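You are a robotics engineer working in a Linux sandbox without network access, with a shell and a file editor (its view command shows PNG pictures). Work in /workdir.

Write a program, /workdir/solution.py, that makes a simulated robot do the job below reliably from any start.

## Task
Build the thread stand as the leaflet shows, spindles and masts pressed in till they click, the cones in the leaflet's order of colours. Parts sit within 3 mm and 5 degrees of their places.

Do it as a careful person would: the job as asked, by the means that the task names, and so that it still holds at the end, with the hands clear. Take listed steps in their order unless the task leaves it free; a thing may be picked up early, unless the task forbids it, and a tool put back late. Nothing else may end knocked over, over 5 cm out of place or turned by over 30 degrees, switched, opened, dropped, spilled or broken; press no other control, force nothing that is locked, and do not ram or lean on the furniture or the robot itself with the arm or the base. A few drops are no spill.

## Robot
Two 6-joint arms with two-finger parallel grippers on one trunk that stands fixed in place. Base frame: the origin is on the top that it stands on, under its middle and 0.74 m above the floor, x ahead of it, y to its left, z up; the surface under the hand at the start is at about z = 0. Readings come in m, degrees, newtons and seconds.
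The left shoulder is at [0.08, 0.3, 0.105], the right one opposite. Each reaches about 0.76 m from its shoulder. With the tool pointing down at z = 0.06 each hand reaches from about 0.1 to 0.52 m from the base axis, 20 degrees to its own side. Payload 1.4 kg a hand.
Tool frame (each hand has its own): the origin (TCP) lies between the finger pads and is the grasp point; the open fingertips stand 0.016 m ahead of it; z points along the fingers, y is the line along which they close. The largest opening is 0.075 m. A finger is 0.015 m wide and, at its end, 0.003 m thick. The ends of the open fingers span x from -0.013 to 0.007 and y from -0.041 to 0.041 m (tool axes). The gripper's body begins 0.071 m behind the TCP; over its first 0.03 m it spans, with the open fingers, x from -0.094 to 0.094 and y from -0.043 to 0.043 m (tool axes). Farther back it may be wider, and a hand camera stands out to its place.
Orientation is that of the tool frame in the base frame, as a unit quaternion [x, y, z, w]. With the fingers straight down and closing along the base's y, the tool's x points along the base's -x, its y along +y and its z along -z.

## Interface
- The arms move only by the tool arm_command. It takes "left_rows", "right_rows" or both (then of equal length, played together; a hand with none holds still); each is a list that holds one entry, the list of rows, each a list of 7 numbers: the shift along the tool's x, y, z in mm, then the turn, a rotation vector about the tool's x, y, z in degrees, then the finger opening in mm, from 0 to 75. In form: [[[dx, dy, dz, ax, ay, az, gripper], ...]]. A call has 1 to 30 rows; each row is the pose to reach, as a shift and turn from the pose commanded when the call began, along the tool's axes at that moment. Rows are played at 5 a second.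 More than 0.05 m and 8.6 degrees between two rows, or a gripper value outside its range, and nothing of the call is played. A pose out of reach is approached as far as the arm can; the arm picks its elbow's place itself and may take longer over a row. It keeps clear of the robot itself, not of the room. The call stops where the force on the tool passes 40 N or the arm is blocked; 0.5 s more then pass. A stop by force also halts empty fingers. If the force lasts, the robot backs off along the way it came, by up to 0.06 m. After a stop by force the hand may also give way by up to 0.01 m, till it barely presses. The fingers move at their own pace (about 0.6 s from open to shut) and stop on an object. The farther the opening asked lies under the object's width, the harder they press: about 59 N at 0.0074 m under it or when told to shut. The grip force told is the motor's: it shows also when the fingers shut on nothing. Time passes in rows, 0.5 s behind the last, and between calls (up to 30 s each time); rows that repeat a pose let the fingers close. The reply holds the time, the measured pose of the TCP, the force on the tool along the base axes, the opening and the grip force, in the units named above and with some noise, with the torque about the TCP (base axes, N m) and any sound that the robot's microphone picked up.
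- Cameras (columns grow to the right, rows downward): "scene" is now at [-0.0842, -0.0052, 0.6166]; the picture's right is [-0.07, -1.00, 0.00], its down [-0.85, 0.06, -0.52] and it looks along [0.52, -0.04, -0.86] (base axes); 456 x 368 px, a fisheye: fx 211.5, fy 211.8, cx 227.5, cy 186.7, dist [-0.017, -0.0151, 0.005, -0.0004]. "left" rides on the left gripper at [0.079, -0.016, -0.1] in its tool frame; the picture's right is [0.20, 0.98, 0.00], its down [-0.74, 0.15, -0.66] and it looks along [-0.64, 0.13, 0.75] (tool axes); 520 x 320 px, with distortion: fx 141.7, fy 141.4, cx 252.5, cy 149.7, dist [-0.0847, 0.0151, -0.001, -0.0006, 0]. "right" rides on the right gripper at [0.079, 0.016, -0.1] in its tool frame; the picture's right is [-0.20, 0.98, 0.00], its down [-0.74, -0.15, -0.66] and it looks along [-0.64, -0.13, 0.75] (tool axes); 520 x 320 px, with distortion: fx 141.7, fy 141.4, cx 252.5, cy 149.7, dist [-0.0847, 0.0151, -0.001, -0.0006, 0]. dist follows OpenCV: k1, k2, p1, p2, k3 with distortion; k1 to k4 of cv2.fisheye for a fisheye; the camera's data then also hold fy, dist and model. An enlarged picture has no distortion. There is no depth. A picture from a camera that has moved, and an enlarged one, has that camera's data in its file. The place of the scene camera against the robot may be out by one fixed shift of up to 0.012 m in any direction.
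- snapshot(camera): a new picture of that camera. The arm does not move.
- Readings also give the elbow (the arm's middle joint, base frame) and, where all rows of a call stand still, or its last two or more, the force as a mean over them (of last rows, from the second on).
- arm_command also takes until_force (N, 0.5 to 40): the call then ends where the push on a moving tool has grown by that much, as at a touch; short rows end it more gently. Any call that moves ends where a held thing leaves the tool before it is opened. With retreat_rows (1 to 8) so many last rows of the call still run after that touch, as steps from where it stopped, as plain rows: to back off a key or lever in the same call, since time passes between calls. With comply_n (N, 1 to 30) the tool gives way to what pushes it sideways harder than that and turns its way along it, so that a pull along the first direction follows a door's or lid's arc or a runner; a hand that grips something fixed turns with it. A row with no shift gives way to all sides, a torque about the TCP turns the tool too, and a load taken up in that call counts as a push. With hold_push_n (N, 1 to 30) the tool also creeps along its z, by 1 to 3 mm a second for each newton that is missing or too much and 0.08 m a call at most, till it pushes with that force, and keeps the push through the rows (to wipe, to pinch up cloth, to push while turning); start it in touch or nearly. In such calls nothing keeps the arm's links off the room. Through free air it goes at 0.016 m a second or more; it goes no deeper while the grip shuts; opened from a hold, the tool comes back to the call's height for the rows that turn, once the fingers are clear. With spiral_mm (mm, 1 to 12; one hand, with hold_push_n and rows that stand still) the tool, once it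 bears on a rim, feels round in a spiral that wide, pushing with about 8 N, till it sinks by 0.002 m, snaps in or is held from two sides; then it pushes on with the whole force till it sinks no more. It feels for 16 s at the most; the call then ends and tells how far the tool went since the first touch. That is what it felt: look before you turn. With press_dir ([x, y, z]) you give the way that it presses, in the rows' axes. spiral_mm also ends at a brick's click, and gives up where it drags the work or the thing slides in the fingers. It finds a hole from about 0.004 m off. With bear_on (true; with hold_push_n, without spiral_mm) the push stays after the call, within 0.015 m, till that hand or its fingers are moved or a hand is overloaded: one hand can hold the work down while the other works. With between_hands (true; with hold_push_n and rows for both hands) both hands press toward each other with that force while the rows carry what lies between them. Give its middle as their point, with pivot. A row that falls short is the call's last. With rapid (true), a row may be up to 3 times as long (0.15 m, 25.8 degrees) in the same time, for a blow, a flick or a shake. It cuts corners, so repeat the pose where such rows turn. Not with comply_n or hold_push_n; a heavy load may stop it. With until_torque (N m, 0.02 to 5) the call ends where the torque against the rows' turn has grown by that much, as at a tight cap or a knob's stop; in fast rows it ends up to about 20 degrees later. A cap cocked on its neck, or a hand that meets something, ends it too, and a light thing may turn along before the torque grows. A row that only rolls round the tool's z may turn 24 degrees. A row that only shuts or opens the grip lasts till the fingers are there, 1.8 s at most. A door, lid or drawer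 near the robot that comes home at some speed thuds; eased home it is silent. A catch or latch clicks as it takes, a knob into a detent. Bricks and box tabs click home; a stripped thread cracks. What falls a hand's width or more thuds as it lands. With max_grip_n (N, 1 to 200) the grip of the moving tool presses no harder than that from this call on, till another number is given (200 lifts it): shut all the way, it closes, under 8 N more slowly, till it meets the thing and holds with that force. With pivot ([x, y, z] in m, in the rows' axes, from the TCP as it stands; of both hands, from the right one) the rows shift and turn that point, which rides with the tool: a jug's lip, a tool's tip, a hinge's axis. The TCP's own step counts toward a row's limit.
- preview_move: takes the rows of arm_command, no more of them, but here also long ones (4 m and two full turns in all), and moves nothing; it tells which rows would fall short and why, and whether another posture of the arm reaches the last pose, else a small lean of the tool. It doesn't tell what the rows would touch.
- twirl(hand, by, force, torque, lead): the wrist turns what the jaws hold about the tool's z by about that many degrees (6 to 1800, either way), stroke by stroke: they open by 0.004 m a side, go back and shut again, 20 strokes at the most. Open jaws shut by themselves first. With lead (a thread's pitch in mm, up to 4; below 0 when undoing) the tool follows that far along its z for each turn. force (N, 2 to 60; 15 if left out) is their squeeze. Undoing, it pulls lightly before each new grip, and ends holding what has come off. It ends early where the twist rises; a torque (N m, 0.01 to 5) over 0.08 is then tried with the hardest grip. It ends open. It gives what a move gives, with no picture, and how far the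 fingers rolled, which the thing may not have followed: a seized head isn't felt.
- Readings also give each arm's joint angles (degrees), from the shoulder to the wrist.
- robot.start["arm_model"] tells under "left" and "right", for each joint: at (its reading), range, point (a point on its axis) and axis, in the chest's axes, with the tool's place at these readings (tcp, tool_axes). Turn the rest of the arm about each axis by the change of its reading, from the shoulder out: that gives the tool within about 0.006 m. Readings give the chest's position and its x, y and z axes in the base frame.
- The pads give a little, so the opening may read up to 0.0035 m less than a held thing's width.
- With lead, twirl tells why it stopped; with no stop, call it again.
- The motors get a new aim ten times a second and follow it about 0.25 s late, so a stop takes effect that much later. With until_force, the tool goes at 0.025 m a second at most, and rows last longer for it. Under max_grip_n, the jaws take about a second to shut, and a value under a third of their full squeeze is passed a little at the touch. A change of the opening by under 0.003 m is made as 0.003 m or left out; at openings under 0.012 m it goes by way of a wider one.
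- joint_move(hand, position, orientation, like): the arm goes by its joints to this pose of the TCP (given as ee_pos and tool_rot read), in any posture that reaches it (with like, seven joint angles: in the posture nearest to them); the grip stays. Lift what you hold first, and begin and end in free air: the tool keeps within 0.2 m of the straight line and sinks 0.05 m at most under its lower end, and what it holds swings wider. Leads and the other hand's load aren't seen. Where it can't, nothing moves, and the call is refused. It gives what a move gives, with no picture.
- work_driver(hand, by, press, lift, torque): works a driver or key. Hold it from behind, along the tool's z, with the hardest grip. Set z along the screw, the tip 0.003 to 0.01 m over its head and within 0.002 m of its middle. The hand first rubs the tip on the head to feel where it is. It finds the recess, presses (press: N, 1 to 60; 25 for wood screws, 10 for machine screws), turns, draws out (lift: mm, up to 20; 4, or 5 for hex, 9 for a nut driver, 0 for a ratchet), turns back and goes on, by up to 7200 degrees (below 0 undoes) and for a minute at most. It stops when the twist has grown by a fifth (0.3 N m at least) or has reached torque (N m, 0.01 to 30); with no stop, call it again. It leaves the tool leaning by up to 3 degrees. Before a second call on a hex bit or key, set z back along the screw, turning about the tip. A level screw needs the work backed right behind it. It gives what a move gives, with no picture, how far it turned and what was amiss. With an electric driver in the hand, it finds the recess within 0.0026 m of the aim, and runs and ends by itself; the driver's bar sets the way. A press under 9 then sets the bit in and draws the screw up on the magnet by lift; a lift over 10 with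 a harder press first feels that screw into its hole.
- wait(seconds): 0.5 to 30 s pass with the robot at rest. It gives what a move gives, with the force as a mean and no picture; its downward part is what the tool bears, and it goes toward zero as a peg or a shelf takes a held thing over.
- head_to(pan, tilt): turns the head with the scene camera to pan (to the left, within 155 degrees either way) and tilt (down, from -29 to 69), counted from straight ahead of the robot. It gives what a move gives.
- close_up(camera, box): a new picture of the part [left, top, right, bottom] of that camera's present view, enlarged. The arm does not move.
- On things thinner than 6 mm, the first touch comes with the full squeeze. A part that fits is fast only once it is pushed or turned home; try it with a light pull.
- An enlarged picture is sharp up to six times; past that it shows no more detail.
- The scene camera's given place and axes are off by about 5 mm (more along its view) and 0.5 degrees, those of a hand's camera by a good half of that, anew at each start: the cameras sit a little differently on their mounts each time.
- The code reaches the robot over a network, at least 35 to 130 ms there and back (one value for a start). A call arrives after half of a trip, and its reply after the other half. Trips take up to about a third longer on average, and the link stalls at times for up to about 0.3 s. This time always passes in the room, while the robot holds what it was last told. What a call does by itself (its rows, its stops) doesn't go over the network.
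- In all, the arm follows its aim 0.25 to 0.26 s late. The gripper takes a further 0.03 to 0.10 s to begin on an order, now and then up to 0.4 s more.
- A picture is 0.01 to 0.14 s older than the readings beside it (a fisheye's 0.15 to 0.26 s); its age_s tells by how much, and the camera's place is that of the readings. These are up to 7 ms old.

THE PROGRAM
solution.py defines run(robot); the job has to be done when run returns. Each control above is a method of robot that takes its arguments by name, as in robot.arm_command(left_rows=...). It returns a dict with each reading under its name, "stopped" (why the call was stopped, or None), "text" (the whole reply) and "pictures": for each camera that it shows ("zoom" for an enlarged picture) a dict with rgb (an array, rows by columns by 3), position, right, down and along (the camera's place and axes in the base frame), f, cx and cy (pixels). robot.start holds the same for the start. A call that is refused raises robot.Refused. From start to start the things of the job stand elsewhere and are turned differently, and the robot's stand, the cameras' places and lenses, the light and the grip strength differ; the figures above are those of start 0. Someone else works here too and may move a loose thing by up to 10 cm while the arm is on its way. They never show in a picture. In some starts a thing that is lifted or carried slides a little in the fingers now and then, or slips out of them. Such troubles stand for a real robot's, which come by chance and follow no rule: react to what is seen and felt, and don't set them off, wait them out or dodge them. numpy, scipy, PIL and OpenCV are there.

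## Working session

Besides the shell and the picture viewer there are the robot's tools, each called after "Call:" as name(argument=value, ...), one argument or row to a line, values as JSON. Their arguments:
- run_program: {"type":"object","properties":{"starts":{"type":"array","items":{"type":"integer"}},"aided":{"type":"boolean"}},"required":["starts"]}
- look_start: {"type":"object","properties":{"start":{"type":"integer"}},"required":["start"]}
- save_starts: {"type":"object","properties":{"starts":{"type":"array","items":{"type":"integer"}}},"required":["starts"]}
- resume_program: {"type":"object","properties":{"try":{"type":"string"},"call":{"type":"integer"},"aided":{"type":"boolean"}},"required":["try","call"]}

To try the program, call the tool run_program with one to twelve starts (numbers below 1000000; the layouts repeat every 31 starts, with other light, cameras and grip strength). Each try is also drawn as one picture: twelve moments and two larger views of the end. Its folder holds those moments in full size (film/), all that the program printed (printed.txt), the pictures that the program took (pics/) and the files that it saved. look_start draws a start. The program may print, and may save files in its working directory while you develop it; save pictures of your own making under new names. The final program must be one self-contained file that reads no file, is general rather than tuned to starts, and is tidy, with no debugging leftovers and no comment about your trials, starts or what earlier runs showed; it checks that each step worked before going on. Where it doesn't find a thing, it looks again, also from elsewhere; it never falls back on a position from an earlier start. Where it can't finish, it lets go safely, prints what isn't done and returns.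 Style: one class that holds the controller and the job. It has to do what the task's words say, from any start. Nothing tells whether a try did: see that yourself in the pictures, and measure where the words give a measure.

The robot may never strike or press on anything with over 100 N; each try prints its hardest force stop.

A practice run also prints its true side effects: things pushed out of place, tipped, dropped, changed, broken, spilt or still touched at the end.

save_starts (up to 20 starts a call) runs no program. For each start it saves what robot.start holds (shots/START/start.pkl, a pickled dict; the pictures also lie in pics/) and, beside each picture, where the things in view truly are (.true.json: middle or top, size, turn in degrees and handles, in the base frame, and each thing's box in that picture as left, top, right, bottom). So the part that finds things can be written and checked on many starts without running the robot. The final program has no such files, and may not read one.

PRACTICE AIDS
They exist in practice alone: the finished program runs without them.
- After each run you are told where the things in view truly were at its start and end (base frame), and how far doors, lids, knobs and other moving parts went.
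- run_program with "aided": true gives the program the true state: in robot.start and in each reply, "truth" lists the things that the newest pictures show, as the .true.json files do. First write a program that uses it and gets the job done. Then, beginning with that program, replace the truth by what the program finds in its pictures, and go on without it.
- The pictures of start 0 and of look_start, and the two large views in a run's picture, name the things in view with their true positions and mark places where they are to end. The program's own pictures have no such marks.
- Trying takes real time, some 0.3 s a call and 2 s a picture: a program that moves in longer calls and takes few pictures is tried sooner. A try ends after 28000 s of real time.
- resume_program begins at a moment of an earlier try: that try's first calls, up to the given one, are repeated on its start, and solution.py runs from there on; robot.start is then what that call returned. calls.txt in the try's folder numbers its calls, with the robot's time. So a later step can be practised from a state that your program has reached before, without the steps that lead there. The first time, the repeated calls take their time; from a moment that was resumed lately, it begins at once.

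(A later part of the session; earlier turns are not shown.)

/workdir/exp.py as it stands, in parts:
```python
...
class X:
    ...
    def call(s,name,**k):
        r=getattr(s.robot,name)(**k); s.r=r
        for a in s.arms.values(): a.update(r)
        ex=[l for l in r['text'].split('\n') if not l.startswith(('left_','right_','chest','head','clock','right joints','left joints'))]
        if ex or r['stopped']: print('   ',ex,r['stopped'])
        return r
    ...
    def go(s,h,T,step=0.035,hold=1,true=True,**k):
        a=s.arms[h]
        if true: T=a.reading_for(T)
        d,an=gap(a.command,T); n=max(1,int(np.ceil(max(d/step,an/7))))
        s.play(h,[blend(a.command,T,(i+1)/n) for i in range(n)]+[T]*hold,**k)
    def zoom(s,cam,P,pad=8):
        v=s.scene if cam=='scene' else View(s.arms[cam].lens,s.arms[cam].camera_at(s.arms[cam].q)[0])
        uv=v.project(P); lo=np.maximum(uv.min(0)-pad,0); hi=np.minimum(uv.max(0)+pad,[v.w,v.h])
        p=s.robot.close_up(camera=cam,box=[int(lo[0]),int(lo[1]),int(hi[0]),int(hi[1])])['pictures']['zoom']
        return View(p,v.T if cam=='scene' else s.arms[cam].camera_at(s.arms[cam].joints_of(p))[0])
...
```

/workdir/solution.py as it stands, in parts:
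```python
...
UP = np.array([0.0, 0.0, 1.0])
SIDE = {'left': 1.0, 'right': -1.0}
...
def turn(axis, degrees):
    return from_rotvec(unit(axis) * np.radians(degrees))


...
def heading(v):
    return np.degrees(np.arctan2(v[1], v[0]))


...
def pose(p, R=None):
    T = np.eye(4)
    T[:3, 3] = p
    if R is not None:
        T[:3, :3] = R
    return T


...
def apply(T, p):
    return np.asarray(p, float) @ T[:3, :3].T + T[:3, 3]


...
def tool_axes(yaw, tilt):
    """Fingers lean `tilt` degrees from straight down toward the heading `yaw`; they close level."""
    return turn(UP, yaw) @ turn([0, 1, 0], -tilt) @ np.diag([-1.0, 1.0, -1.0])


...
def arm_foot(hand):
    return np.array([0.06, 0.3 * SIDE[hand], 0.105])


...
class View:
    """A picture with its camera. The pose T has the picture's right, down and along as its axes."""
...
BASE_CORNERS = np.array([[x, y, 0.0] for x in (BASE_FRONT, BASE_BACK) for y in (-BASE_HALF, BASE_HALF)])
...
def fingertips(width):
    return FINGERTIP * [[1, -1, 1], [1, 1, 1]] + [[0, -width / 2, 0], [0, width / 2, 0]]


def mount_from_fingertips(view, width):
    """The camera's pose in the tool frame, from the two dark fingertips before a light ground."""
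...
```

```bash
cd /workdir && cat exp.py main.py dev.py mont.py t.py; nproc; free -g
```

```text
import time,pickle
np.set_printoptions(precision=2,suppress=True,linewidth=200)
class X:
    def __init__(s,robot):
        s.robot=robot; s.arms={h:ArmState(h,robot.start) for h in SIDE}; s.log=[]
    def call(s,name,**k):
        r=getattr(s.robot,name)(**k); s.r=r
        for a in s.arms.values(): a.update(r)
        ex=[l for l in r['text'].split('\n') if not l.startswith(('left_','right_','chest','head','clock','right joints','left joints'))]
        if ex or r['stopped']: print('   ',ex,r['stopped'])
        return r
    def play(s,h,poses,**k):
        a=s.arms[h]
        for i in range(0,len(poses),30):
            rows=[]
            for T in poses[i:i+30]:
                D=inverse(a.command)@T
                rows.append([*(D[:3,3]*1000).tolist(),*np.degrees(rotvec(D[:3,:3])).tolist(),a.opening*1000])
            s.call('arm_command',**{h+'_rows':[rows]},**k); a.command=T
    def go(s,h,T,step=0.035,hold=1,true=True,**k):
        a=s.arms[h]
        if true: T=a.reading_for(T)
        d,an=gap(a.command,T); n=max(1,int(np.ceil(max(d/step,an/7))))
        s.play(h,[blend(a.command,T,(i+1)/n) for i in range(n)]+[T]*hold,**k)
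    def zoom(s,cam,P,pad=8):
        v=s.scene if cam=='scene' else View(s.arms[cam].lens,s.arms[cam].camera_at(s.arms[cam].q)[0])
        uv=v.project(P); lo=np.maximum(uv.min(0)-pad,0); hi=np.minimum(uv.max(0)+pad,[v.w,v.h])
        p=s.robot.close_up(camera=cam,box=[int(lo[0]),int(lo[1]),int(hi[0]),int(hi[1])])['pictures']['zoom']
        return View(p,v.T if cam=='scene' else s.arms[cam].camera_at(s.arms[cam].joints_of(p))[0])
    def register(s,h):
        a=s.arms[h]; v=s.zoom(h,apply(s.base,BASE_CORNERS),20)
        g=sight_base(v,s.base,min(0.05,2.5*a.doubt(s.base[:3,3])+0.004))
        if g is None: print('no base'); return
        q=a.joints_of(v.data); e=difference(g.view.T@inverse(a.mount),a.tool_at(q))
        a.learn(q,g.view.T,g.information(s.base)); return e
    def begin(s,hands=('right','left')):
        s.call('head_to',pan=-5,tilt=55)
        s.scene=View(s.robot.snapshot(camera='scene')['pictures']['scene'])
        t=[t for t in s.robot.start['truth'] if t['name']=='stand base'][0]
        s.base=pose([*t['centre'][:2],0.03],turn(UP,t['yaw']+90))@pose([0.0095,0,0])
        s.go('right',pose([0.28,-0.5,0.38],tool_axes(-35,70)),true=False)
        s.go('left',pose([0.3,0.45,0.38],tool_axes(30,70)),true=False)
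        for h,a in s.arms.items():
            v=s.zoom(h,apply(a.tool,fingertips(a.width)),16); m=mount_from_fingertips(View(v.data,a.given_mount),a.width)
            print('mount',h,None if m is None else (m-a.given_mount)[:3,3]*1000)
            if m is not None: a.mount=m
        s.scene=s.scene.moved(sight_base(s.zoom('scene',apply(s.base,BASE_CORNERS)),s.base,0.04).view.T)
        for h in hands:
            sg=SIDE[h]; s.go(h,pose([0.3,0.2*sg,0.28],tool_axes(-20*sg,35)))
            for p,yaw,tilt in [([0.03,0.05*sg,0.22],0,30),([0.0,-0.03*sg,0.18],25,40),([0.05,0.1*sg,0.17],-20,20),([0.0,0.0,0.15],0,25)]:
                p=apply(s.base,p)
                T=pose(p,tool_axes(heading(p-arm_foot(h))+yaw*sg,tilt))
                while reach_margin(h,T)<3: tilt+=3; T=pose(p,tool_axes(heading(p-arm_foot(h))+yaw*sg,tilt))
                s.go(h,T); s.register(h)
            s.go(h,pose([0.3,0.2*sg,0.28],tool_axes(-20*sg,35)))
            if len(hands)>1: s.go(h,pose([0.28,0.45*sg,0.33],tool_axes(30*sg,50)))
    def lagq(s,h):
        a=s.arms[h]; return joints_for(h,a.command,True)-a.q
    def servo(s,h,T,point,tol=0.0006,ztol=0.002,n=8,verbose=False):
        a=s.arms[h]; boost=np.zeros(6); last=np.zeros(6); LK=np.array([0.2,0.5,0.5,0.35,0.4,0.4]); o=[]
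        for i in range(n+1):
            now=a.tool; err=apply(T,point)-apply(now,point); ang=gap(T,now)[1]
            o.append('%.1f/%.1f'%(np.linalg.norm(err[:2])*1000,err[2]*1000))
            if (np.linalg.norm(err[:2])<tol and abs(err[2])<ztol and ang<0.9) or i==n: break
            _,P,A=arm_chain(h,a.q); J=joint_twists(P,A,apply(now,point))*np.pi/180
            W=1/np.array([tol/2,tol/2,ztol/2,0.006,0.006,0.008]); d=np.r_[err,difference(T,now)[3:]]*W; J=J*W[:,None]
            best=None
            for m in range(1,64):
                use=np.array([(m>>j)&1 for j in range(6)],bool); e=np.zeros(6); e[use]=np.linalg.lstsq(J[:,use],d,rcond=None)[0]
                c=((J@e-d)**2).sum()+(J[:,use]**2).sum()*0.1**2
                if best is None or c<best[0]: best=(c,e)
            e=best[1]; sg=np.sign(e)
            boost=np.where(sg==last,boost,0)
            qc=joints_for(h,a.command,True); qc=np.where(sg!=0,a.q+e+sg*(LK+boost),a.q+np.clip(qc-a.q,-0.7*LK,0.7*LK))
            q0=a.q; s.play(h,[arm_chain(h,qc)[0]])
            boost=np.where((a.q-q0)*sg<0.5*abs(e),boost+0.12,boost); last=sg
        if verbose: print('servo',' '.join(o))
        return err
    def push(s,h,q,point,F):
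        a=s.arms[h]; T,P,A=arm_chain(h,q); J=joint_twists(P,A,apply(T,point))
        return arm_chain(h,q+np.degrees(J[:3].T@F/np.array([80,80,80,10,10,10])))[0]
def run(robot):
    x=X(robot); x.begin(('right',)); pics={}; h='right'; a=x.arms[h]
    def keep(k,v): pics[k]=(v.data,v.T,a.tool,a.mount)
    for i,(tilt,hole) in enumerate([(20,0),(25,2),(40,4)]):
        foot=apply(x.base,[-0.1235+0.042*i,-0.25,-0.01]); top=foot+[0,0,0.101]
        keep((i,'rack'),x.zoom('scene',np.array([foot,top]),6))
        G=pose(top-[0,0,0.02],tool_axes(10,tilt)); a.opening=0.025
        x.go(h,shifted(G,[-0.04,0.02,0.1]));x.go(h,shifted(G,[0,0,0.05])); x.register(h); keep((i,'pre'),x.zoom(h,np.array([foot,top]),20))
        x.go(h,G); x.register(h); x.servo(h,G,np.zeros(3),0.001,verbose=True); keep((i,'at'),x.zoom(h,np.array([foot,top]),20))
        a.opening=0; x.play(h,[a.command]); print('width',a.width,x.r['right_grip_force'])
        held=inverse(a.tool)@pose(foot); tip=held[:3,3]; tip[1]=0
        x.go(h,shifted(G,[0,0,0.06]),step=0.015)
        H=apply(x.base,SPINDLE_HOLES[hole]); yaw=heading(H-arm_foot(h))
        def goal(z): return pose(H+[0,0,z],turn(UP,yaw-10))@inverse(held)
        x.go(h,goal(0.05)); x.go(h,goal(0.012)); x.register(h)
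        keep((i,'hand'),x.zoom(h,np.array([H,a.tool[:3,3]]),12)); keep((i,'scene'),x.zoom('scene',np.array([H,a.tool[:3,3]]),6))
        x.go(h,goal(0.003)); x.servo(h,goal(0.003),tip,verbose=True)
        keep((i,'hand2'),x.zoom(h,np.array([H,H+[0,0,0.01]]),16)); keep((i,'scene2'),x.zoom('scene',np.array([H,a.tool[:3,3]]),6))
        def rep(t): print(t,'tip',(apply(a.tool,tip)-H)*1000,'rot',np.degrees(difference(a.tool,goal(0))[3:]),'lag',x.lagq(h),'F',a.force,a.width)
        for k in range(5):
            x.go(h,shifted(a.command,[0,0,-0.006]),true=False,hold=1); rep('down')
            if a.force[2]>4: break
        for F in [8,14,20,26,32,38]:
            z=(apply(a.tool,tip)-H)[2]
            x.play(h,[x.push(h,joints_for(h,a.reading_for(goal(z))),tip,np.array([0,0,-F]))]*2); rep('F%d'%F)
            if 'click' in x.r['text'] or x.r['stopped']: break
        z=(apply(a.tool,tip)-H)[2]
        x.go(h,goal(z),step=0.01); rep('relax')
        a.opening=0.025; x.play(h,[a.command]); x.go(h,shifted(a.tool,[0,0,0.06])); x.go(h,pose([0.25,-0.3,0.25],tool_axes(0,40)))
        keep((i,'done'),x.zoom('scene',np.array([H,H+[0,0,0.1]]),6)); print([t for t in x.robot.snapshot(camera='right')['truth'] if t['name']=='spindle' and t['centre'][1]>-0.3])
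    pickle.dump((pics,x.base),open('log.pkl','wb'))
import glob,json,pickle,sys,os
for f in sorted(glob.glob('/workdir/src/[1-6]*.py')): exec(compile(open(f).read(),f,'exec'))
from mont import mont
np.set_printoptions(precision=4,suppress=True,linewidth=200)
def load(p):
    p=p[:-4] if p.endswith('.png') else p
    d=json.load(open(p+'.json')); d['rgb']=cv2.imread(p+'.png')[...,::-1].copy()
    return View(d)
def save(name,im,scale=1):
    im=np.clip(im,0,255).astype(np.uint8)
    if im.ndim==3: im=im[...,::-1]
    if scale!=1: im=cv2.resize(im,None,fx=scale,fy=scale,interpolation=cv2.INTER_CUBIC)
    cv2.imwrite('/workdir/view/'+name+'.png',im)
def last(k=1): return sorted(glob.glob('/workdir/runs/*'))[-k]
import sys, cv2, numpy as np
def mont(files, out, cols=2, scale=1.0, label=True):
    ims=[cv2.imread(f) if isinstance(f,str) else f for f in files]
    ims=[cv2.resize(i,None,fx=scale,fy=scale,interpolation=cv2.INTER_CUBIC if scale>1 else cv2.INTER_AREA) for i in ims]
    h=max(i.shape[0] for i in ims); w=max(i.shape[1] for i in ims)
    rows=(len(ims)+cols-1)//cols
    M=np.zeros((rows*h,cols*w,3),np.uint8)
    for k,i in enumerate(ims):
        r,c=divmod(k,cols)
        M[r*h:r*h+i.shape[0],c*w:c*w+i.shape[1]]=i
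        if label and isinstance(files[k],str):
            cv2.putText(M,files[k].split('/')[-1][:-4],(c*w+3,r*h+12),cv2.FONT_HERSHEY_SIMPLEX,0.4,(0,255,255),1)
    cv2.imwrite(out,M)
if __name__=='__main__':
    mont(sys.argv[4:],sys.argv[1],int(sys.argv[2]),float(sys.argv[3]))
import json,glob,pickle,sys
for s in range(0,31):
    try: st=pickle.load(open(f'shots/{s}/start.pkl','rb'))
    except: continue
    seen=[]
    for c in ['scene','left','right']:
        for t in json.load(open(f'shots/{s}/pics/000_{c}.true.json'))['things']:
            t.pop('box',None)
            if t not in seen: seen.append(t)
    print('==',s,st['left_ee_pos'],st['right_ee_pos'],st['head pan, tilt'],st['chest position'], st['pictures']['scene']['position'])
    for n in ['stand base','guide bar','cone holder','machine cone','spindle','mast']:
        L=[t for t in seen if t['name']==n]
        if L: print('  ',n,L[0]['size'],' | '.join(f"{t['centre']} y{t['yaw']:.0f} t{t['tilt']}" if n in('stand base','guide bar') else f"{t['centre']}"+(f" t{t['tilt']}" if t['tilt'] else '') for t in L))
    o=[t for t in seen if t['name'] not in ['stand base','guide bar','cone holder','machine cone','spindle','mast']]
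    if o: print(o)
2
               total        used        free      shared  buff/cache   available
Mem:               3           0           3           0           0           3
Swap:              0           0           0
```

```bash
cd /workdir && rm -f cal.pkl; ls runs/007_start10/pics | head -60; cat runs/007_start10/calls.txt | head -120; python3 t.py
```

```text
000_left.json
000_left.png
000_right.json
000_right.png
000_scene.json
000_scene.png
002_scene.json
002_scene.png
006_zoom.json
006_zoom.png
007_zoom.json
007_zoom.png
008_zoom.json
008_zoom.png
012_zoom.json
012_zoom.png
014_zoom.json
014_zoom.png
016_zoom.json
016_zoom.png
019_zoom.json
019_zoom.png
021_zoom.json
021_zoom.png
025_zoom.json
025_zoom.png
026_zoom.json
026_zoom.png
028_zoom.json
028_zoom.png
030_zoom.json
030_zoom.png
036_zoom.json
036_zoom.png
037_zoom.json
037_zoom.png
038_zoom.json
038_zoom.png
048_zoom.json
048_zoom.png
049_zoom.json
049_zoom.png
067_zoom.json
067_zoom.png
068_right.json
068_right.png
069_zoom.json
069_zoom.png
073_zoom.json
073_zoom.png
074_zoom.json
074_zoom.png
076_zoom.json
076_zoom.png
086_zoom.json
086_zoom.png
093_zoom.json
093_zoom.png
094_zoom.json
094_zoom.png
1 1.2 s head_to
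2 1.4 s snapshot
3 4.6 s arm_command
4 7.7 s arm_command
5 7.8 s close_up
6 8.0 s close_up
7 8.1 s close_up
8 11.1 s arm_command
9 12.8 s arm_command
10 12.9 s close_up
11 14.5 s arm_command
12 14.8 s close_up
13 16.7 s arm_command
14 16.9 s close_up
15 18.6 s arm_command
16 18.8 s close_up
17 20.7 s arm_command
18 20.9 s close_up
19 22.9 s arm_command
20 24.2 s arm_command
21 24.3 s close_up
22 24.6 s close_up
23 25.8 s arm_command
24 26.0 s close_up
25 26.9 s arm_command
26 27.1 s close_up
27 28.1 s arm_command
28 30.0 s arm_command
29 33.2 s arm_command
30 34.5 s arm_command
31 34.6 s close_up
32 34.8 s close_up
33 35.0 s close_up
34 36.0 s arm_command
35 36.9 s arm_command
36 37.7 s arm_command
37 38.5 s arm_command
38 39.4 s arm_command
39 40.2 s arm_command
40 41.1 s arm_command
41 41.2 s close_up
42 41.4 s close_up
43 42.6 s arm_command
44 43.6 s arm_command
45 44.7 s arm_command
46 45.7 s arm_command
47 46.9 s arm_command
48 48.0 s arm_command
49 49.0 s arm_command
50 50.3 s arm_command
51 51.3 s arm_command
52 52.4 s arm_command
53 57.0 s arm_command
54 58.1 s arm_command
55 59.5 s arm_command
56 62.5 s arm_command
57 62.7 s close_up
58 62.8 s snapshot
59 63.0 s close_up
60 64.4 s arm_command
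61 65.7 s arm_command
62 65.8 s close_up
63 66.0 s close_up
64 67.3 s arm_command
65 67.4 s close_up
66 68.4 s arm_command
67 69.2 s arm_command
68 70.1 s arm_command
69 70.9 s arm_command
70 71.8 s arm_command
71 72.7 s arm_command
72 73.5 s arm_command
73 74.3 s arm_command
74 74.5 s close_up
75 75.6 s arm_command
76 77.2 s arm_command
77 79.7 s arm_command
78 80.9 s arm_command
79 81.1 s close_up
80 81.3 s close_up
81 81.5 s close_up
82 82.5 s arm_command
83 83.3 s arm_command
84 84.2 s arm_command
85 85.1 s arm_command
86 86.0 s arm_command
87 86.8 s arm_command
88 87.7 s arm_command
89 88.5 s arm_command
90 89.4 s arm_command
91 89.5 s close_up
92 89.7 s close_up
93 90.7 s arm_command
94 91.8 s arm_command
95 92.8 s arm_command
96 93.8 s arm_command
97 94.9 s arm_command
98 95.9 s arm_command
99 97.0 s arm_command
100 98.0 s arm_command
101 99.1 s arm_command
102 100.1 s arm_command
103 101.2 s arm_command
104 105.6 s arm_command
105 106.7 s arm_command
106 108.1 s arm_command
107 110.4 s arm_command
108 110.5 s close_up
109 110.6 s snapshot
110 110.8 s close_up
111 112.2 s arm_command
112 113.5 s arm_command
113 113.6 s close_up
114 114.0 s close_up
115 115.3 s arm_command
116 115.4 s close_up
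117 116.4 s arm_command
118 117.2 s arm_command
119 118.1 s arm_command
120 118.9 s arm_command
== 0 [0.3977, 0.2947, 0.1196] [0.2118, -0.5097, 0.1188] [-4.0, 58.8] [-0.0, 0.0002, 0.1051] [-0.0842 -0.0052  0.6166]
   stand base [0.34, 0.113, 0.024] [0.362, -0.108, 0.018] y-90 t0
   guide bar [0.336, 0.022, 0.012] [0.285, -0.067, 0.017] y-90 t90
   cone holder [0.042, 0.042, 0.05] [0.479, 0.06, 0.031] | [0.483, -0.034, 0.031] | [0.177, -0.208, 0.028] t10 | [0.496, -0.106, 0.031] | [0.468, -0.217, 0.031]
   machine cone [0.046, 0.044, 0.095] [0.205, 0.073, 0.054] | [0.354, 0.225, 0.054] | [0.208, 0.205, 0.054] | [0.338, 0.127, 0.054] | [0.461, 0.208, 0.054]
   spindle [0.006, 0.006, 0.101] [0.248, -0.359, 0.071] | [0.29, -0.356, 0.071] t4 | [0.332, -0.355, 0.07] t5
   mast [0.011, 0.011, 0.168] [0.452, -0.362, 0.104] t6
== 1 [0.3962, 0.2947, 0.1122] [0.2274, -0.5047, 0.1191] [-10.0, 48.8] [-0.0002, -0.0001, 0.105] [-0.073  -0.0155  0.6311]
   stand base [0.34, 0.113, 0.024] [0.359, -0.103, 0.018] y-90 t0
   guide bar [0.336, 0.022, 0.012] [0.245, -0.103, 0.024] y-90 t0
   cone holder [0.042, 0.042, 0.05] [0.178, -0.055, 0.029] t13 | [0.522, 0.152, 0.031] | [0.48, -0.103, 0.031] | [0.53, -0.423, 0.031] | [0.365, -0.429, 0.031]
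   machine cone [0.046, 0.044, 0.095] [0.461, -0.018, 0.054] | [0.463, 0.229, 0.054] | [0.121, 0.082, 0.019] t95 | [0.233, 0.231, 0.054] | [0.38, 0.176, 0.054]
   spindle [0.006, 0.006, 0.101] [0.244, -0.353, 0.071] | [0.286, -0.353, 0.071] | [0.328, -0.353, 0.071]
   mast [0.011, 0.011, 0.168] [0.454, -0.353, 0.104]
== 2 [0.3969, 0.2949, 0.1131] [0.2043, -0.5132, 0.1212] [9.6, 68.8] [0.0, -0.0001, 0.1051] [-0.0993  0.0103  0.6047]
   stand base [0.34, 0.113, 0.024] [0.35, -0.106, 0.018] y-90 t0
   guide bar [0.336, 0.022, 0.012] [0.203, -0.078, 0.017] y112 t5
   cone holder [0.042, 0.042, 0.05] [0.468, 0.103, 0.031] | [0.474, 0.038, 0.031] | [0.471, -0.105, 0.031] | [0.47, -0.032, 0.031] | [0.414, -0.446, 0.031]
   machine cone [0.046, 0.044, 0.095] [0.477, 0.202, 0.054] | [0.235, 0.21, 0.054] | [0.197, 0.133, 0.054] | [0.314, 0.124, 0.054] | [0.381, 0.189, 0.054]
   spindle [0.006, 0.006, 0.101] [0.236, -0.357, 0.071] | [0.278, -0.357, 0.071] | [0.32, -0.356, 0.071] | [0.362, -0.356, 0.071]
== 3 [0.395, 0.2982, 0.1131] [0.2279, -0.5038, 0.1182] [14.5, 40.1] [-0.0, 0.0001, 0.1051] [-0.0663  0.0243  0.6451]
   stand base [0.34, 0.113, 0.024] [0.358, -0.1, 0.018] y-90 t0
   guide bar [0.336, 0.022, 0.012] [0.262, -0.101, 0.024] y-86 t0
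   cone holder [0.042, 0.042, 0.05] [0.483, 0.105, 0.031] | [0.174, 0.003, 0.029] t11 | [0.47, -0.137, 0.031] | [0.478, -0.271, 0.031] | [0.452, -0.436, 0.031]
   machine cone [0.046, 0.044, 0.095] [0.314, 0.125, 0.054] | [0.269, 0.212, 0.054] | [0.118, 0.137, 0.019] t95 | [0.476, 0.233, 0.054] | [0.341, 0.194, 0.054]
   spindle [0.006, 0.006, 0.101] [0.244, -0.35, 0.071] | [0.286, -0.35, 0.071] | [0.328, -0.35, 0.071] | [0.37, -0.35, 0.071]
== 4 [0.3977, 0.2954, 0.1155] [0.219, -0.511, 0.118] [16.0, 56.5] [0.0, 0.0001, 0.105] [-0.084   0.0217  0.6197]
   stand base [0.34, 0.113, 0.024] [0.358, -0.1, 0.018] y-90 t0
   guide bar [0.336, 0.022, 0.012] [0.177, -0.17, 0.006] y90 t0
   cone holder [0.042, 0.042, 0.05] [0.458, 0.062, 0.031] | [0.48, -0.027, 0.031] | [0.459, -0.239, 0.031] | [0.457, -0.115, 0.031]
   machine cone [0.046, 0.044, 0.095] [0.476, 0.233, 0.054] | [0.295, 0.212, 0.054] | [0.114, 0.092, 0.019] t95 | [0.218, 0.208, 0.054] | [0.385, 0.247, 0.054]
   spindle [0.006, 0.006, 0.101] [0.244, -0.35, 0.071] | [0.286, -0.35, 0.071] | [0.328, -0.35, 0.071] | [0.37, -0.35, 0.071] | [0.412, -0.35, 0.071]
== 6 [0.3985, 0.2949, 0.1149] [0.2048, -0.5102, 0.1207] [19.2, 58.3] [-0.0, -0.0, 0.105] [-0.0875  0.0253  0.6174]
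   stand base [0.34, 0.113, 0.024] [0.358, -0.1, 0.018] y-90 t0
   guide bar [0.336, 0.022, 0.012] [0.185, -0.121, 0.012] y-76 t6
   cone holder [0.042, 0.042, 0.05] [0.483, 0.213, 0.031] | [0.461, -0.037, 0.031] | [0.467, -0.175, 0.031] | [0.574, -0.41, 0.031] | [0.479, -0.271, 0.031]
   machine cone [0.046, 0.044, 0.095] [0.494, 0.088, 0.054] | [0.255, 0.33, 0.019] t95 | [0.295, 0.159, 0.054] | [0.113, 0.088, 0.019] t95 | [0.41, 0.149, 0.054]
   spindle [0.006, 0.006, 0.101] [0.244, -0.35, 0.071] | [0.286, -0.35, 0.071] | [0.328, -0.35, 0.071] | [0.37, -0.35, 0.071]
== 7 [0.3971, 0.295, 0.1086] [0.2138, -0.5109, 0.1208] [-17.3, 67.4] [-0.0002, 0.0001, 0.1052] [-0.0993 -0.0189  0.6061]
   stand base [0.34, 0.113, 0.024] [0.358, -0.1, 0.018] y-90 t0
   guide bar [0.336, 0.022, 0.012] [0.245, -0.1, 0.024] y-90 t0
   cone holder [0.042, 0.042, 0.05] [0.48, 0.046, 0.031] | [0.472, -0.076, 0.031] | [0.481, 0.197, 0.031] | [0.462, -0.183, 0.031] | [0.48, -0.246, 0.031]
   machine cone [0.046, 0.044, 0.095] [0.291, 0.128, 0.054] | [0.113, 0.152, 0.019] t95 | [0.48, 0.12, 0.054] | [0.397, 0.205, 0.054] | [0.313, 0.222, 0.054]
   spindle [0.006, 0.006, 0.101] [0.244, -0.35, 0.071] | [0.286, -0.35, 0.071] | [0.328, -0.35, 0.071]
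   mast [0.011, 0.011, 0.168] [0.454, -0.35, 0.104]
== 8 [0.398, 0.2953, 0.1101] [0.2148, -0.5046, 0.1201] [-5.4, 64.8] [0.0001, 0.0001, 0.105] [-0.0928 -0.0064  0.6091]
   stand base [0.34, 0.113, 0.024] [0.345, -0.103, 0.018] y-89 t0
   guide bar [0.336, 0.022, 0.012] [0.231, -0.105, 0.024] y-89 t0
   cone holder [0.042, 0.042, 0.05] [0.485, -0.164, 0.031] | [0.455, -0.07, 0.031] | [0.439, 0.23, 0.031] | [0.17, -0.242, 0.029] t15 | [0.476, -0.268, 0.031]
   machine cone [0.046, 0.044, 0.095] [0.42, 0.14, 0.054] | [0.311, 0.325, 0.019] t95 | [0.237, 0.13, 0.054] | [0.324, 0.15, 0.054] | [0.193, 0.218, 0.054]
   spindle [0.006, 0.006, 0.101] [0.235, -0.355, 0.071] | [0.277, -0.355, 0.071] | [0.319, -0.354, 0.071]
   mast [0.011, 0.011, 0.168] [0.445, -0.351, 0.104]
== 9 [0.3934, 0.2947, 0.1265] [0.1943, -0.5198, 0.1215] [1.0, 37.1] [0.0001, 0.0, 0.105] [-0.0607  0.0017  0.6503]
   stand base [0.34, 0.113, 0.024] [0.351, -0.117, 0.018] y-88 t0
   guide bar [0.336, 0.022, 0.012] [0.248, -0.148, 0.024] y-92 t0
   cone holder [0.042, 0.042, 0.05] [0.447, 0.029, 0.031] | [0.47, -0.04, 0.031] | [0.473, -0.113, 0.031] | [0.476, -0.186, 0.031] | [0.587, -0.407, 0.031]
   machine cone [0.046, 0.044, 0.095] [0.432, 0.215, 0.054] | [0.181, 0.083, 0.054] | [0.445, 0.127, 0.054] | [0.21, 0.299, 0.019] t95 | [0.356, 0.195, 0.054]
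   spindle [0.006, 0.006, 0.101] [0.246, -0.372, 0.071] | [0.288, -0.37, 0.071] | [0.33, -0.368, 0.071] | [0.372, -0.367, 0.071]
== 10 [0.3961, 0.2949, 0.1123] [0.2166, -0.5063, 0.1178] [-2.6, 40.5] [-0.0001, -0.0001, 0.1049] [-0.0637 -0.0044  0.6444]
   stand base [0.34, 0.113, 0.024] [0.358, -0.1, 0.018] y-90 t0
   guide bar [0.336, 0.022, 0.012] [0.245, -0.1, 0.024] y-90 t0
   cone holder [0.042, 0.042, 0.05] [0.48, 0.046, 0.031] | [0.47, -0.216, 0.031] | [0.478, -0.066, 0.031] | [0.445, -0.416, 0.031] | [0.57, -0.373, 0.031]
   machine cone [0.046, 0.044, 0.095] [0.128, 0.161, 0.019] t95 | [0.423, 0.222, 0.054] | [0.226, 0.132, 0.054] | [0.335, 0.135, 0.054] | [0.501, 0.166, 0.054]
   spindle [0.006, 0.006, 0.101] [0.244, -0.35, 0.071] | [0.286, -0.35, 0.071] | [0.328, -0.35, 0.071] | [0.37, -0.35, 0.071]
== 11 [0.3971, 0.2952, 0.1175] [0.3982, -0.295, 0.1192] [15.1, 68.8] [0.0001, -0.0001, 0.105] [-0.1006  0.016   0.6047]
   stand base [0.34, 0.113, 0.024] [0.339, 0.1, 0.018] y-87 t0
   guide bar [0.336, 0.022, 0.012] [0.161, 0.088, 0.017] y-118 t4
   cone holder [0.042, 0.042, 0.05] [0.454, 0.251, 0.031] | [0.464, 0.192, 0.031] | [0.442, 0.046, 0.031] | [0.446, -0.026, 0.031] | [0.551, -0.217, 0.031]
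   machine cone [0.046, 0.044, 0.095] [0.385, 0.337, 0.054] | [0.319, 0.334, 0.054] | [0.195, 0.359, 0.054] | [0.46, 0.393, 0.054] | [0.34, 0.442, 0.054]
   spindle [0.006, 0.006, 0.101] [0.32, -0.151, 0.071] | [0.362, -0.15, 0.071] | [0.404, -0.148, 0.071]
   mast [0.011, 0.011, 0.168] [0.446, -0.146, 0.104]
== 12 [0.398, 0.2949, 0.1161] [0.1954, -0.5274, 0.1217] [-29.7, 52.7] [-0.0, -0.0002, 0.105] [-0.0872 -0.0415  0.6251]
   stand base [0.34, 0.113, 0.024] [0.358, -0.15, 0.018] y-90 t0
   guide bar [0.336, 0.022, 0.012] [0.185, -0.099, 0.011] y96 t10
   cone holder [0.042, 0.042, 0.05] [0.485, 0.034, 0.031] | [0.48, -0.077, 0.031] | [0.467, -0.153, 0.031] | [0.578, -0.406, 0.031] | [0.464, -0.317, 0.031]
   machine cone [0.046, 0.044, 0.095] [0.263, 0.173, 0.054] | [0.35, 0.198, 0.054] | [0.255, 0.085, 0.054] | [0.413, 0.12, 0.054] | [0.492, 0.16, 0.054]
   spindle [0.006, 0.006, 0.101] [0.244, -0.4, 0.071] | [0.286, -0.4, 0.071]
   mast [0.011, 0.011, 0.168] [0.454, -0.4, 0.104] | [0.496, -0.4, 0.104]
== 13 [0.3964, 0.2949, 0.1129] [0.2166, -0.5116, 0.1182] [-12.0, 66.2] [0.0001, 0.0001, 0.1051] [-0.096  -0.0136  0.6075]
   stand base [0.34, 0.113, 0.024] [0.351, -0.106, 0.018] y-89 t0
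   guide bar [0.336, 0.022, 0.012] [0.237, -0.108, 0.024] y-89 t0
   cone holder [0.042, 0.042, 0.05] [0.471, 0.041, 0.031] | [0.279, 0.143, 0.031] | [0.491, -0.03, 0.031] | [0.462, -0.113, 0.031] | [0.386, -0.432, 0.031]
   machine cone [0.046, 0.044, 0.095] [0.351, 0.312, 0.019] t95 | [0.233, 0.214, 0.054] | [0.185, 0.067, 0.054] | [0.475, 0.176, 0.054] | [0.347, 0.116, 0.054]
   spindle [0.006, 0.006, 0.101] [0.239, -0.358, 0.071] | [0.281, -0.357, 0.071] | [0.323, -0.357, 0.071] | [0.365, -0.356, 0.071]
== 14 [0.3979, 0.2954, 0.1128] [0.228, -0.6076, 0.1251] [-22.8, 44.8] [-0.0, -0.0001, 0.105] [-0.0748 -0.0358  0.6373]
   stand base [0.34, 0.113, 0.024] [0.339, -0.106, 0.018] y-88 t0
   guide bar [0.336, 0.022, 0.012] [0.223, -0.122, 0.024] y-90 t0
   cone holder [0.042, 0.042, 0.05] [0.481, 0.166, 0.031] | [0.26, 0.212, 0.031] | [0.44, 0.048, 0.031] | [0.508, -0.435, 0.031] | [0.401, -0.424, 0.031]
   machine cone [0.046, 0.044, 0.095] [0.47, -0.104, 0.054] | [0.084, 0.102, 0.019] t95 | [0.191, 0.228, 0.054] | [0.274, 0.123, 0.054] | [0.34, 0.313, 0.019] t95
   spindle [0.006, 0.006, 0.101] [0.232, -0.359, 0.071] | [0.274, -0.358, 0.071] | [0.316, -0.357, 0.071] | [0.358, -0.356, 0.071]
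== 15 [0.3964, 0.2947, 0.1124] [0.2097, -0.5142, 0.1191] [0.2, 66.5] [0.0001, -0.0, 0.1051] [-9.500e-02  2.000e-04  6.072e-01]
   stand base [0.34, 0.113, 0.024] [0.349, -0.11, 0.018] y-92 t0
   guide bar [0.336, 0.022, 0.012] [0.236, -0.106, 0.024] y-92 t0
   cone holder [0.042, 0.042, 0.05] [0.476, 0.031, 0.031] | [0.473, -0.042, 0.031] | [0.471, -0.254, 0.031] | [0.443, -0.105, 0.031] | [0.358, -0.451, 0.031]
   machine cone [0.046, 0.044, 0.095] [0.45, 0.215, 0.054] | [0.279, 0.312, 0.019] t95 | [0.207, 0.201, 0.054] | [0.364, 0.104, 0.054] | [0.485, 0.102, 0.054]
   spindle [0.006, 0.006, 0.101] [0.225, -0.355, 0.071] | [0.267, -0.357, 0.071] | [0.309, -0.359, 0.071] | [0.351, -0.36, 0.071]
== 16 [0.3966, 0.2943, 0.1122] [0.2094, -0.5131, 0.1189] [-2.6, 66.9] [0.0001, 0.0001, 0.105] [-0.0956 -0.0029  0.6067]
   stand base [0.34, 0.113, 0.024] [0.344, -0.114, 0.018] y-91 t0
   guide bar [0.336, 0.022, 0.012] [0.23, -0.113, 0.024] y-91 t0
   cone holder [0.042, 0.042, 0.05] [0.433, 0.249, 0.029] t12 | [0.466, -0.042, 0.031] | [0.465, -0.115, 0.031] | [0.458, -0.232, 0.031] | [0.556, -0.375, 0.031]
   machine cone [0.046, 0.044, 0.095] [0.189, 0.202, 0.054] | [0.342, 0.303, 0.019] t95 | [0.109, 0.105, 0.019] t95 | [0.321, 0.132, 0.054] | [0.471, 0.138, 0.054]
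   spindle [0.006, 0.006, 0.101] [0.227, -0.363, 0.071] | [0.269, -0.364, 0.071] | [0.311, -0.364, 0.071] | [0.353, -0.364, 0.071]
== 17 [0.3971, 0.2949, 0.1084] [0.2261, -0.5005, 0.1188] [-29.9, 54.3] [-0.0001, 0.0, 0.1049] [-0.0891 -0.0409  0.6229]
   stand base [0.34, 0.113, 0.024] [0.358, -0.1, 0.018] y-90 t0
   guide bar [0.336, 0.022, 0.012] [0.2, -0.125, 0.017] y74 t4
   cone holder [0.042, 0.042, 0.05] [0.328, 0.117, 0.031] | [0.449, -0.022, 0.031] | [0.476, 0.057, 0.031] | [0.48, -0.173, 0.031] | [0.302, -0.445, 0.031]
   machine cone [0.046, 0.044, 0.095] [0.462, 0.139, 0.054] | [0.282, 0.228, 0.054] | [0.113, 0.093, 0.019] t95 | [0.47, 0.242, 0.054] | [0.385, 0.238, 0.054]
   spindle [0.006, 0.006, 0.101] [0.244, -0.35, 0.071] | [0.286, -0.35, 0.071] | [0.328, -0.35, 0.071]
   mast [0.011, 0.011, 0.168] [0.446, -0.345, 0.104] t7
== 18 [0.3961, 0.2952, 0.1126] [0.2168, -0.5088, 0.1169] [8.2, 62.1] [-0.0001, -0.0001, 0.105] [-0.0892  0.0102  0.6125]
   stand base [0.34, 0.113, 0.024] [0.358, -0.1, 0.018] y-90 t0
   guide bar [0.336, 0.022, 0.012] [0.245, -0.1, 0.024] y-90 t0
   cone holder [0.042, 0.042, 0.05] [0.448, 0.139, 0.031] | [0.48, -0.027, 0.031] | [0.48, -0.1, 0.031] | [0.498, -0.418, 0.031] | [0.478, -0.188, 0.031]
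   machine cone [0.046, 0.044, 0.095] [0.529, 0.148, 0.054] | [0.119, 0.161, 0.019] t95 | [0.45, 0.056, 0.054] | [0.351, 0.226, 0.054] | [0.12, 0.115, 0.019] t95
   spindle [0.006, 0.006, 0.101] [0.244, -0.35, 0.071] | [0.286, -0.35, 0.071] | [0.328, -0.35, 0.071] | [0.37, -0.35, 0.071]
== 19 [0.3968, 0.2951, 0.1136] [0.1752, -0.5345, 0.1191] [7.4, 65.6] [0.0001, 0.0, 0.1049] [-0.0941  0.0085  0.6082]
   stand base [0.34, 0.113, 0.024] [0.352, -0.138, 0.018] y-92 t0
   guide bar [0.336, 0.022, 0.012] [0.192, -0.155, 0.012] y-86 t0
   cone holder [0.042, 0.042, 0.05] [0.477, 0.004, 0.031] | [0.481, 0.079, 0.031] | [0.48, -0.077, 0.031] | [0.448, -0.165, 0.031] | [0.449, -0.293, 0.031]
   machine cone [0.046, 0.044, 0.095] [0.414, 0.095, 0.054] | [0.273, 0.105, 0.054] | [0.469, 0.166, 0.054] | [0.198, 0.096, 0.054] | [0.158, 0.258, 0.019] t95
   spindle [0.006, 0.006, 0.101] [0.231, -0.385, 0.071] | [0.273, -0.386, 0.071] | [0.315, -0.387, 0.071] | [0.399, -0.39, 0.071]
```

View /workdir/start0/pics/000_scene.png

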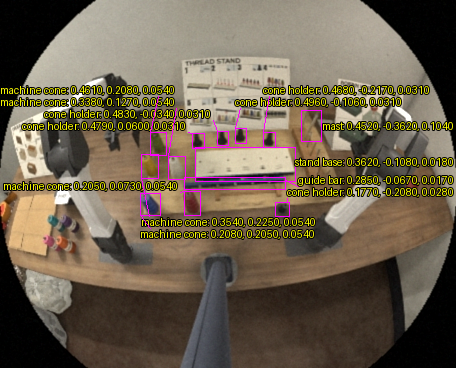

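```bash
cd /workdir && P=runs/007_start10/pics; python3 mont.py view/a.png 3 1.0 $P/008_zoom.png $P/021_zoom.png $P/025_zoom.png $P/026_zoom.png $P/028_zoom.png $P/030_zoom.png $P/036_zoom.png $P/037_zoom.png $P/038_zoom.png
```

```text
(no output)
```

View /workdir/view/a.png

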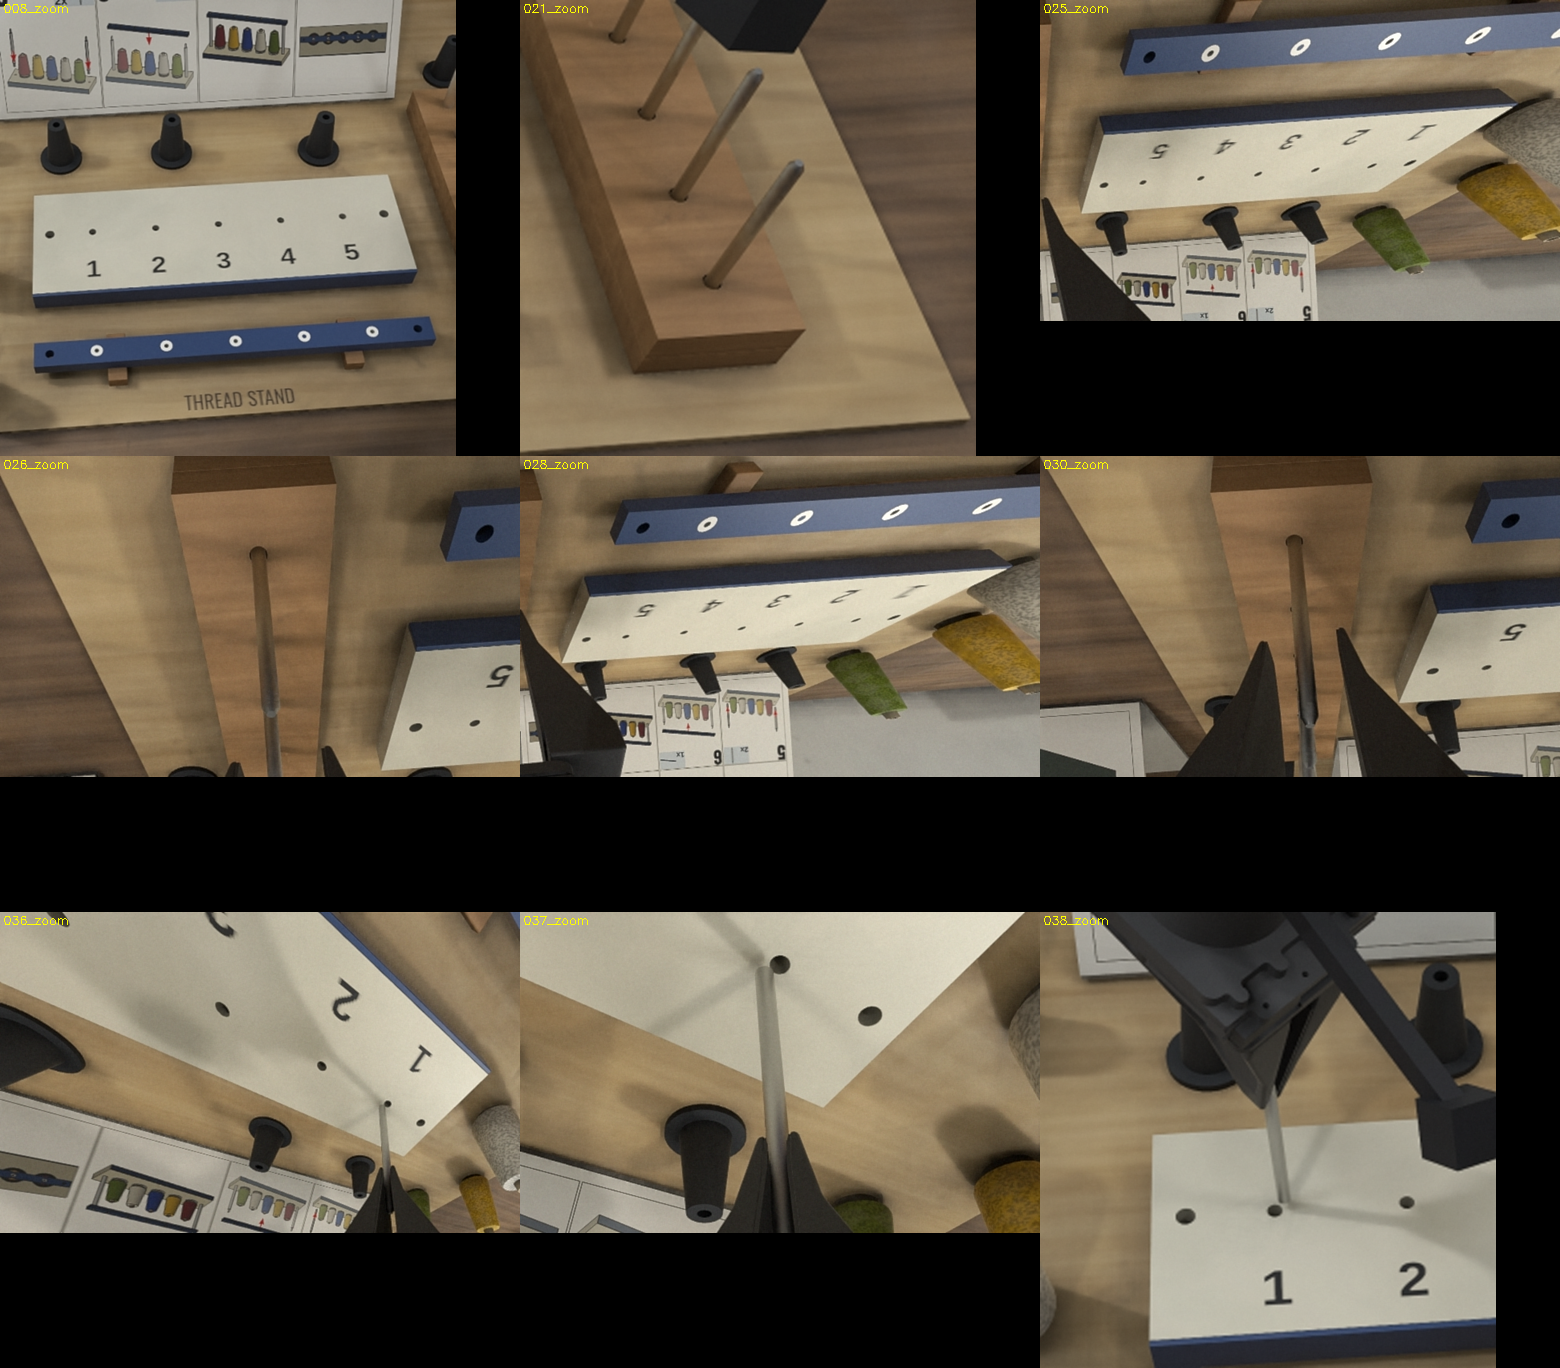

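```bash
cd /workdir && cat > main.py <<'EOF'
def run(robot):
    x=X(robot); out={}
    x.call('head_to',pan=-5,tilt=55)
    for h,a in x.arms.items():
        sg=SIDE[h]; p=a.read[:3,3]; hd=heading(p-arm_foot(h))
        x.go(h,pose(p+[0,0,0.05],turn(turn(UP,hd)@[0,1,0],-15)@a.read[:3,:3]),true=False,hold=0)
        x.go(h,pose(p+[0,0,0.2],tool_axes(hd,45)),true=False,hold=0)
        x.go(h,pose([0.3,0.47*sg,0.40],tool_axes(35*sg,75)),true=False)
        v=x.zoom(h,apply(a.tool,fingertips(a.width)),16); m=mount_from_fingertips(View(v.data,a.given_mount),a.width)
        print('mount',h,None if m is None else (m-a.given_mount)[:3,3]*1000)
        out['tips'+h]=v.data
        x.go(h,pose([0.17,0.58*sg,0.36],tool_axes(68*sg,70)),true=False)
    r=robot.snapshot(camera='scene'); x.scene=View(r['pictures']['scene']); out['scene']=x.scene.data; out['truth']=r['truth']
    t=[t for t in r['truth'] if t['name']=='stand base'][0]
    x.base=pose([*t['centre'][:2],0.03],turn(UP,t['yaw']+90))@pose([0.0095,0,0])
    out['base']=x.zoom('scene',apply(x.base,BASE_CORNERS)).data
    out['all']=x.zoom('scene',np.array([[a,b,c] for a in (0.04,0.65) for b in (-0.5,0,0.5) for c in (0,0.1)]),0).data
    for k,(xa,xb) in enumerate([(0.04,0.33),(0.33,0.65)]):
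        for j,(ya,yb) in enumerate([(-0.5,-0.17),(-0.17,0.17),(0.17,0.5)]):
            out['tile%d%d'%(k,j)]=x.zoom('scene',np.array([[a,b,c] for a in (xa,xb) for b in (ya,yb) for c in (0,0.05)]),2).data
    out['leaflet']=x.zoom('scene',apply(x.base,[[0.18,-0.21,-0.03],[0.18,0.23,-0.03],[0.3,-0.21,0.28],[0.3,0.23,0.28]]),4).data
    out['rack']=x.zoom('scene',apply(x.base,[[-0.15,-0.22,-0.03],[-0.15,-0.28,0.1],[0.16,-0.22,0.0],[0.14,-0.28,0.17]]),4).data
    pickle.dump(out,open('log.pkl','wb'))
EOF
cat src/[1-3]*.py exp.py main.py > solution.py
```

```text
(no output)
```

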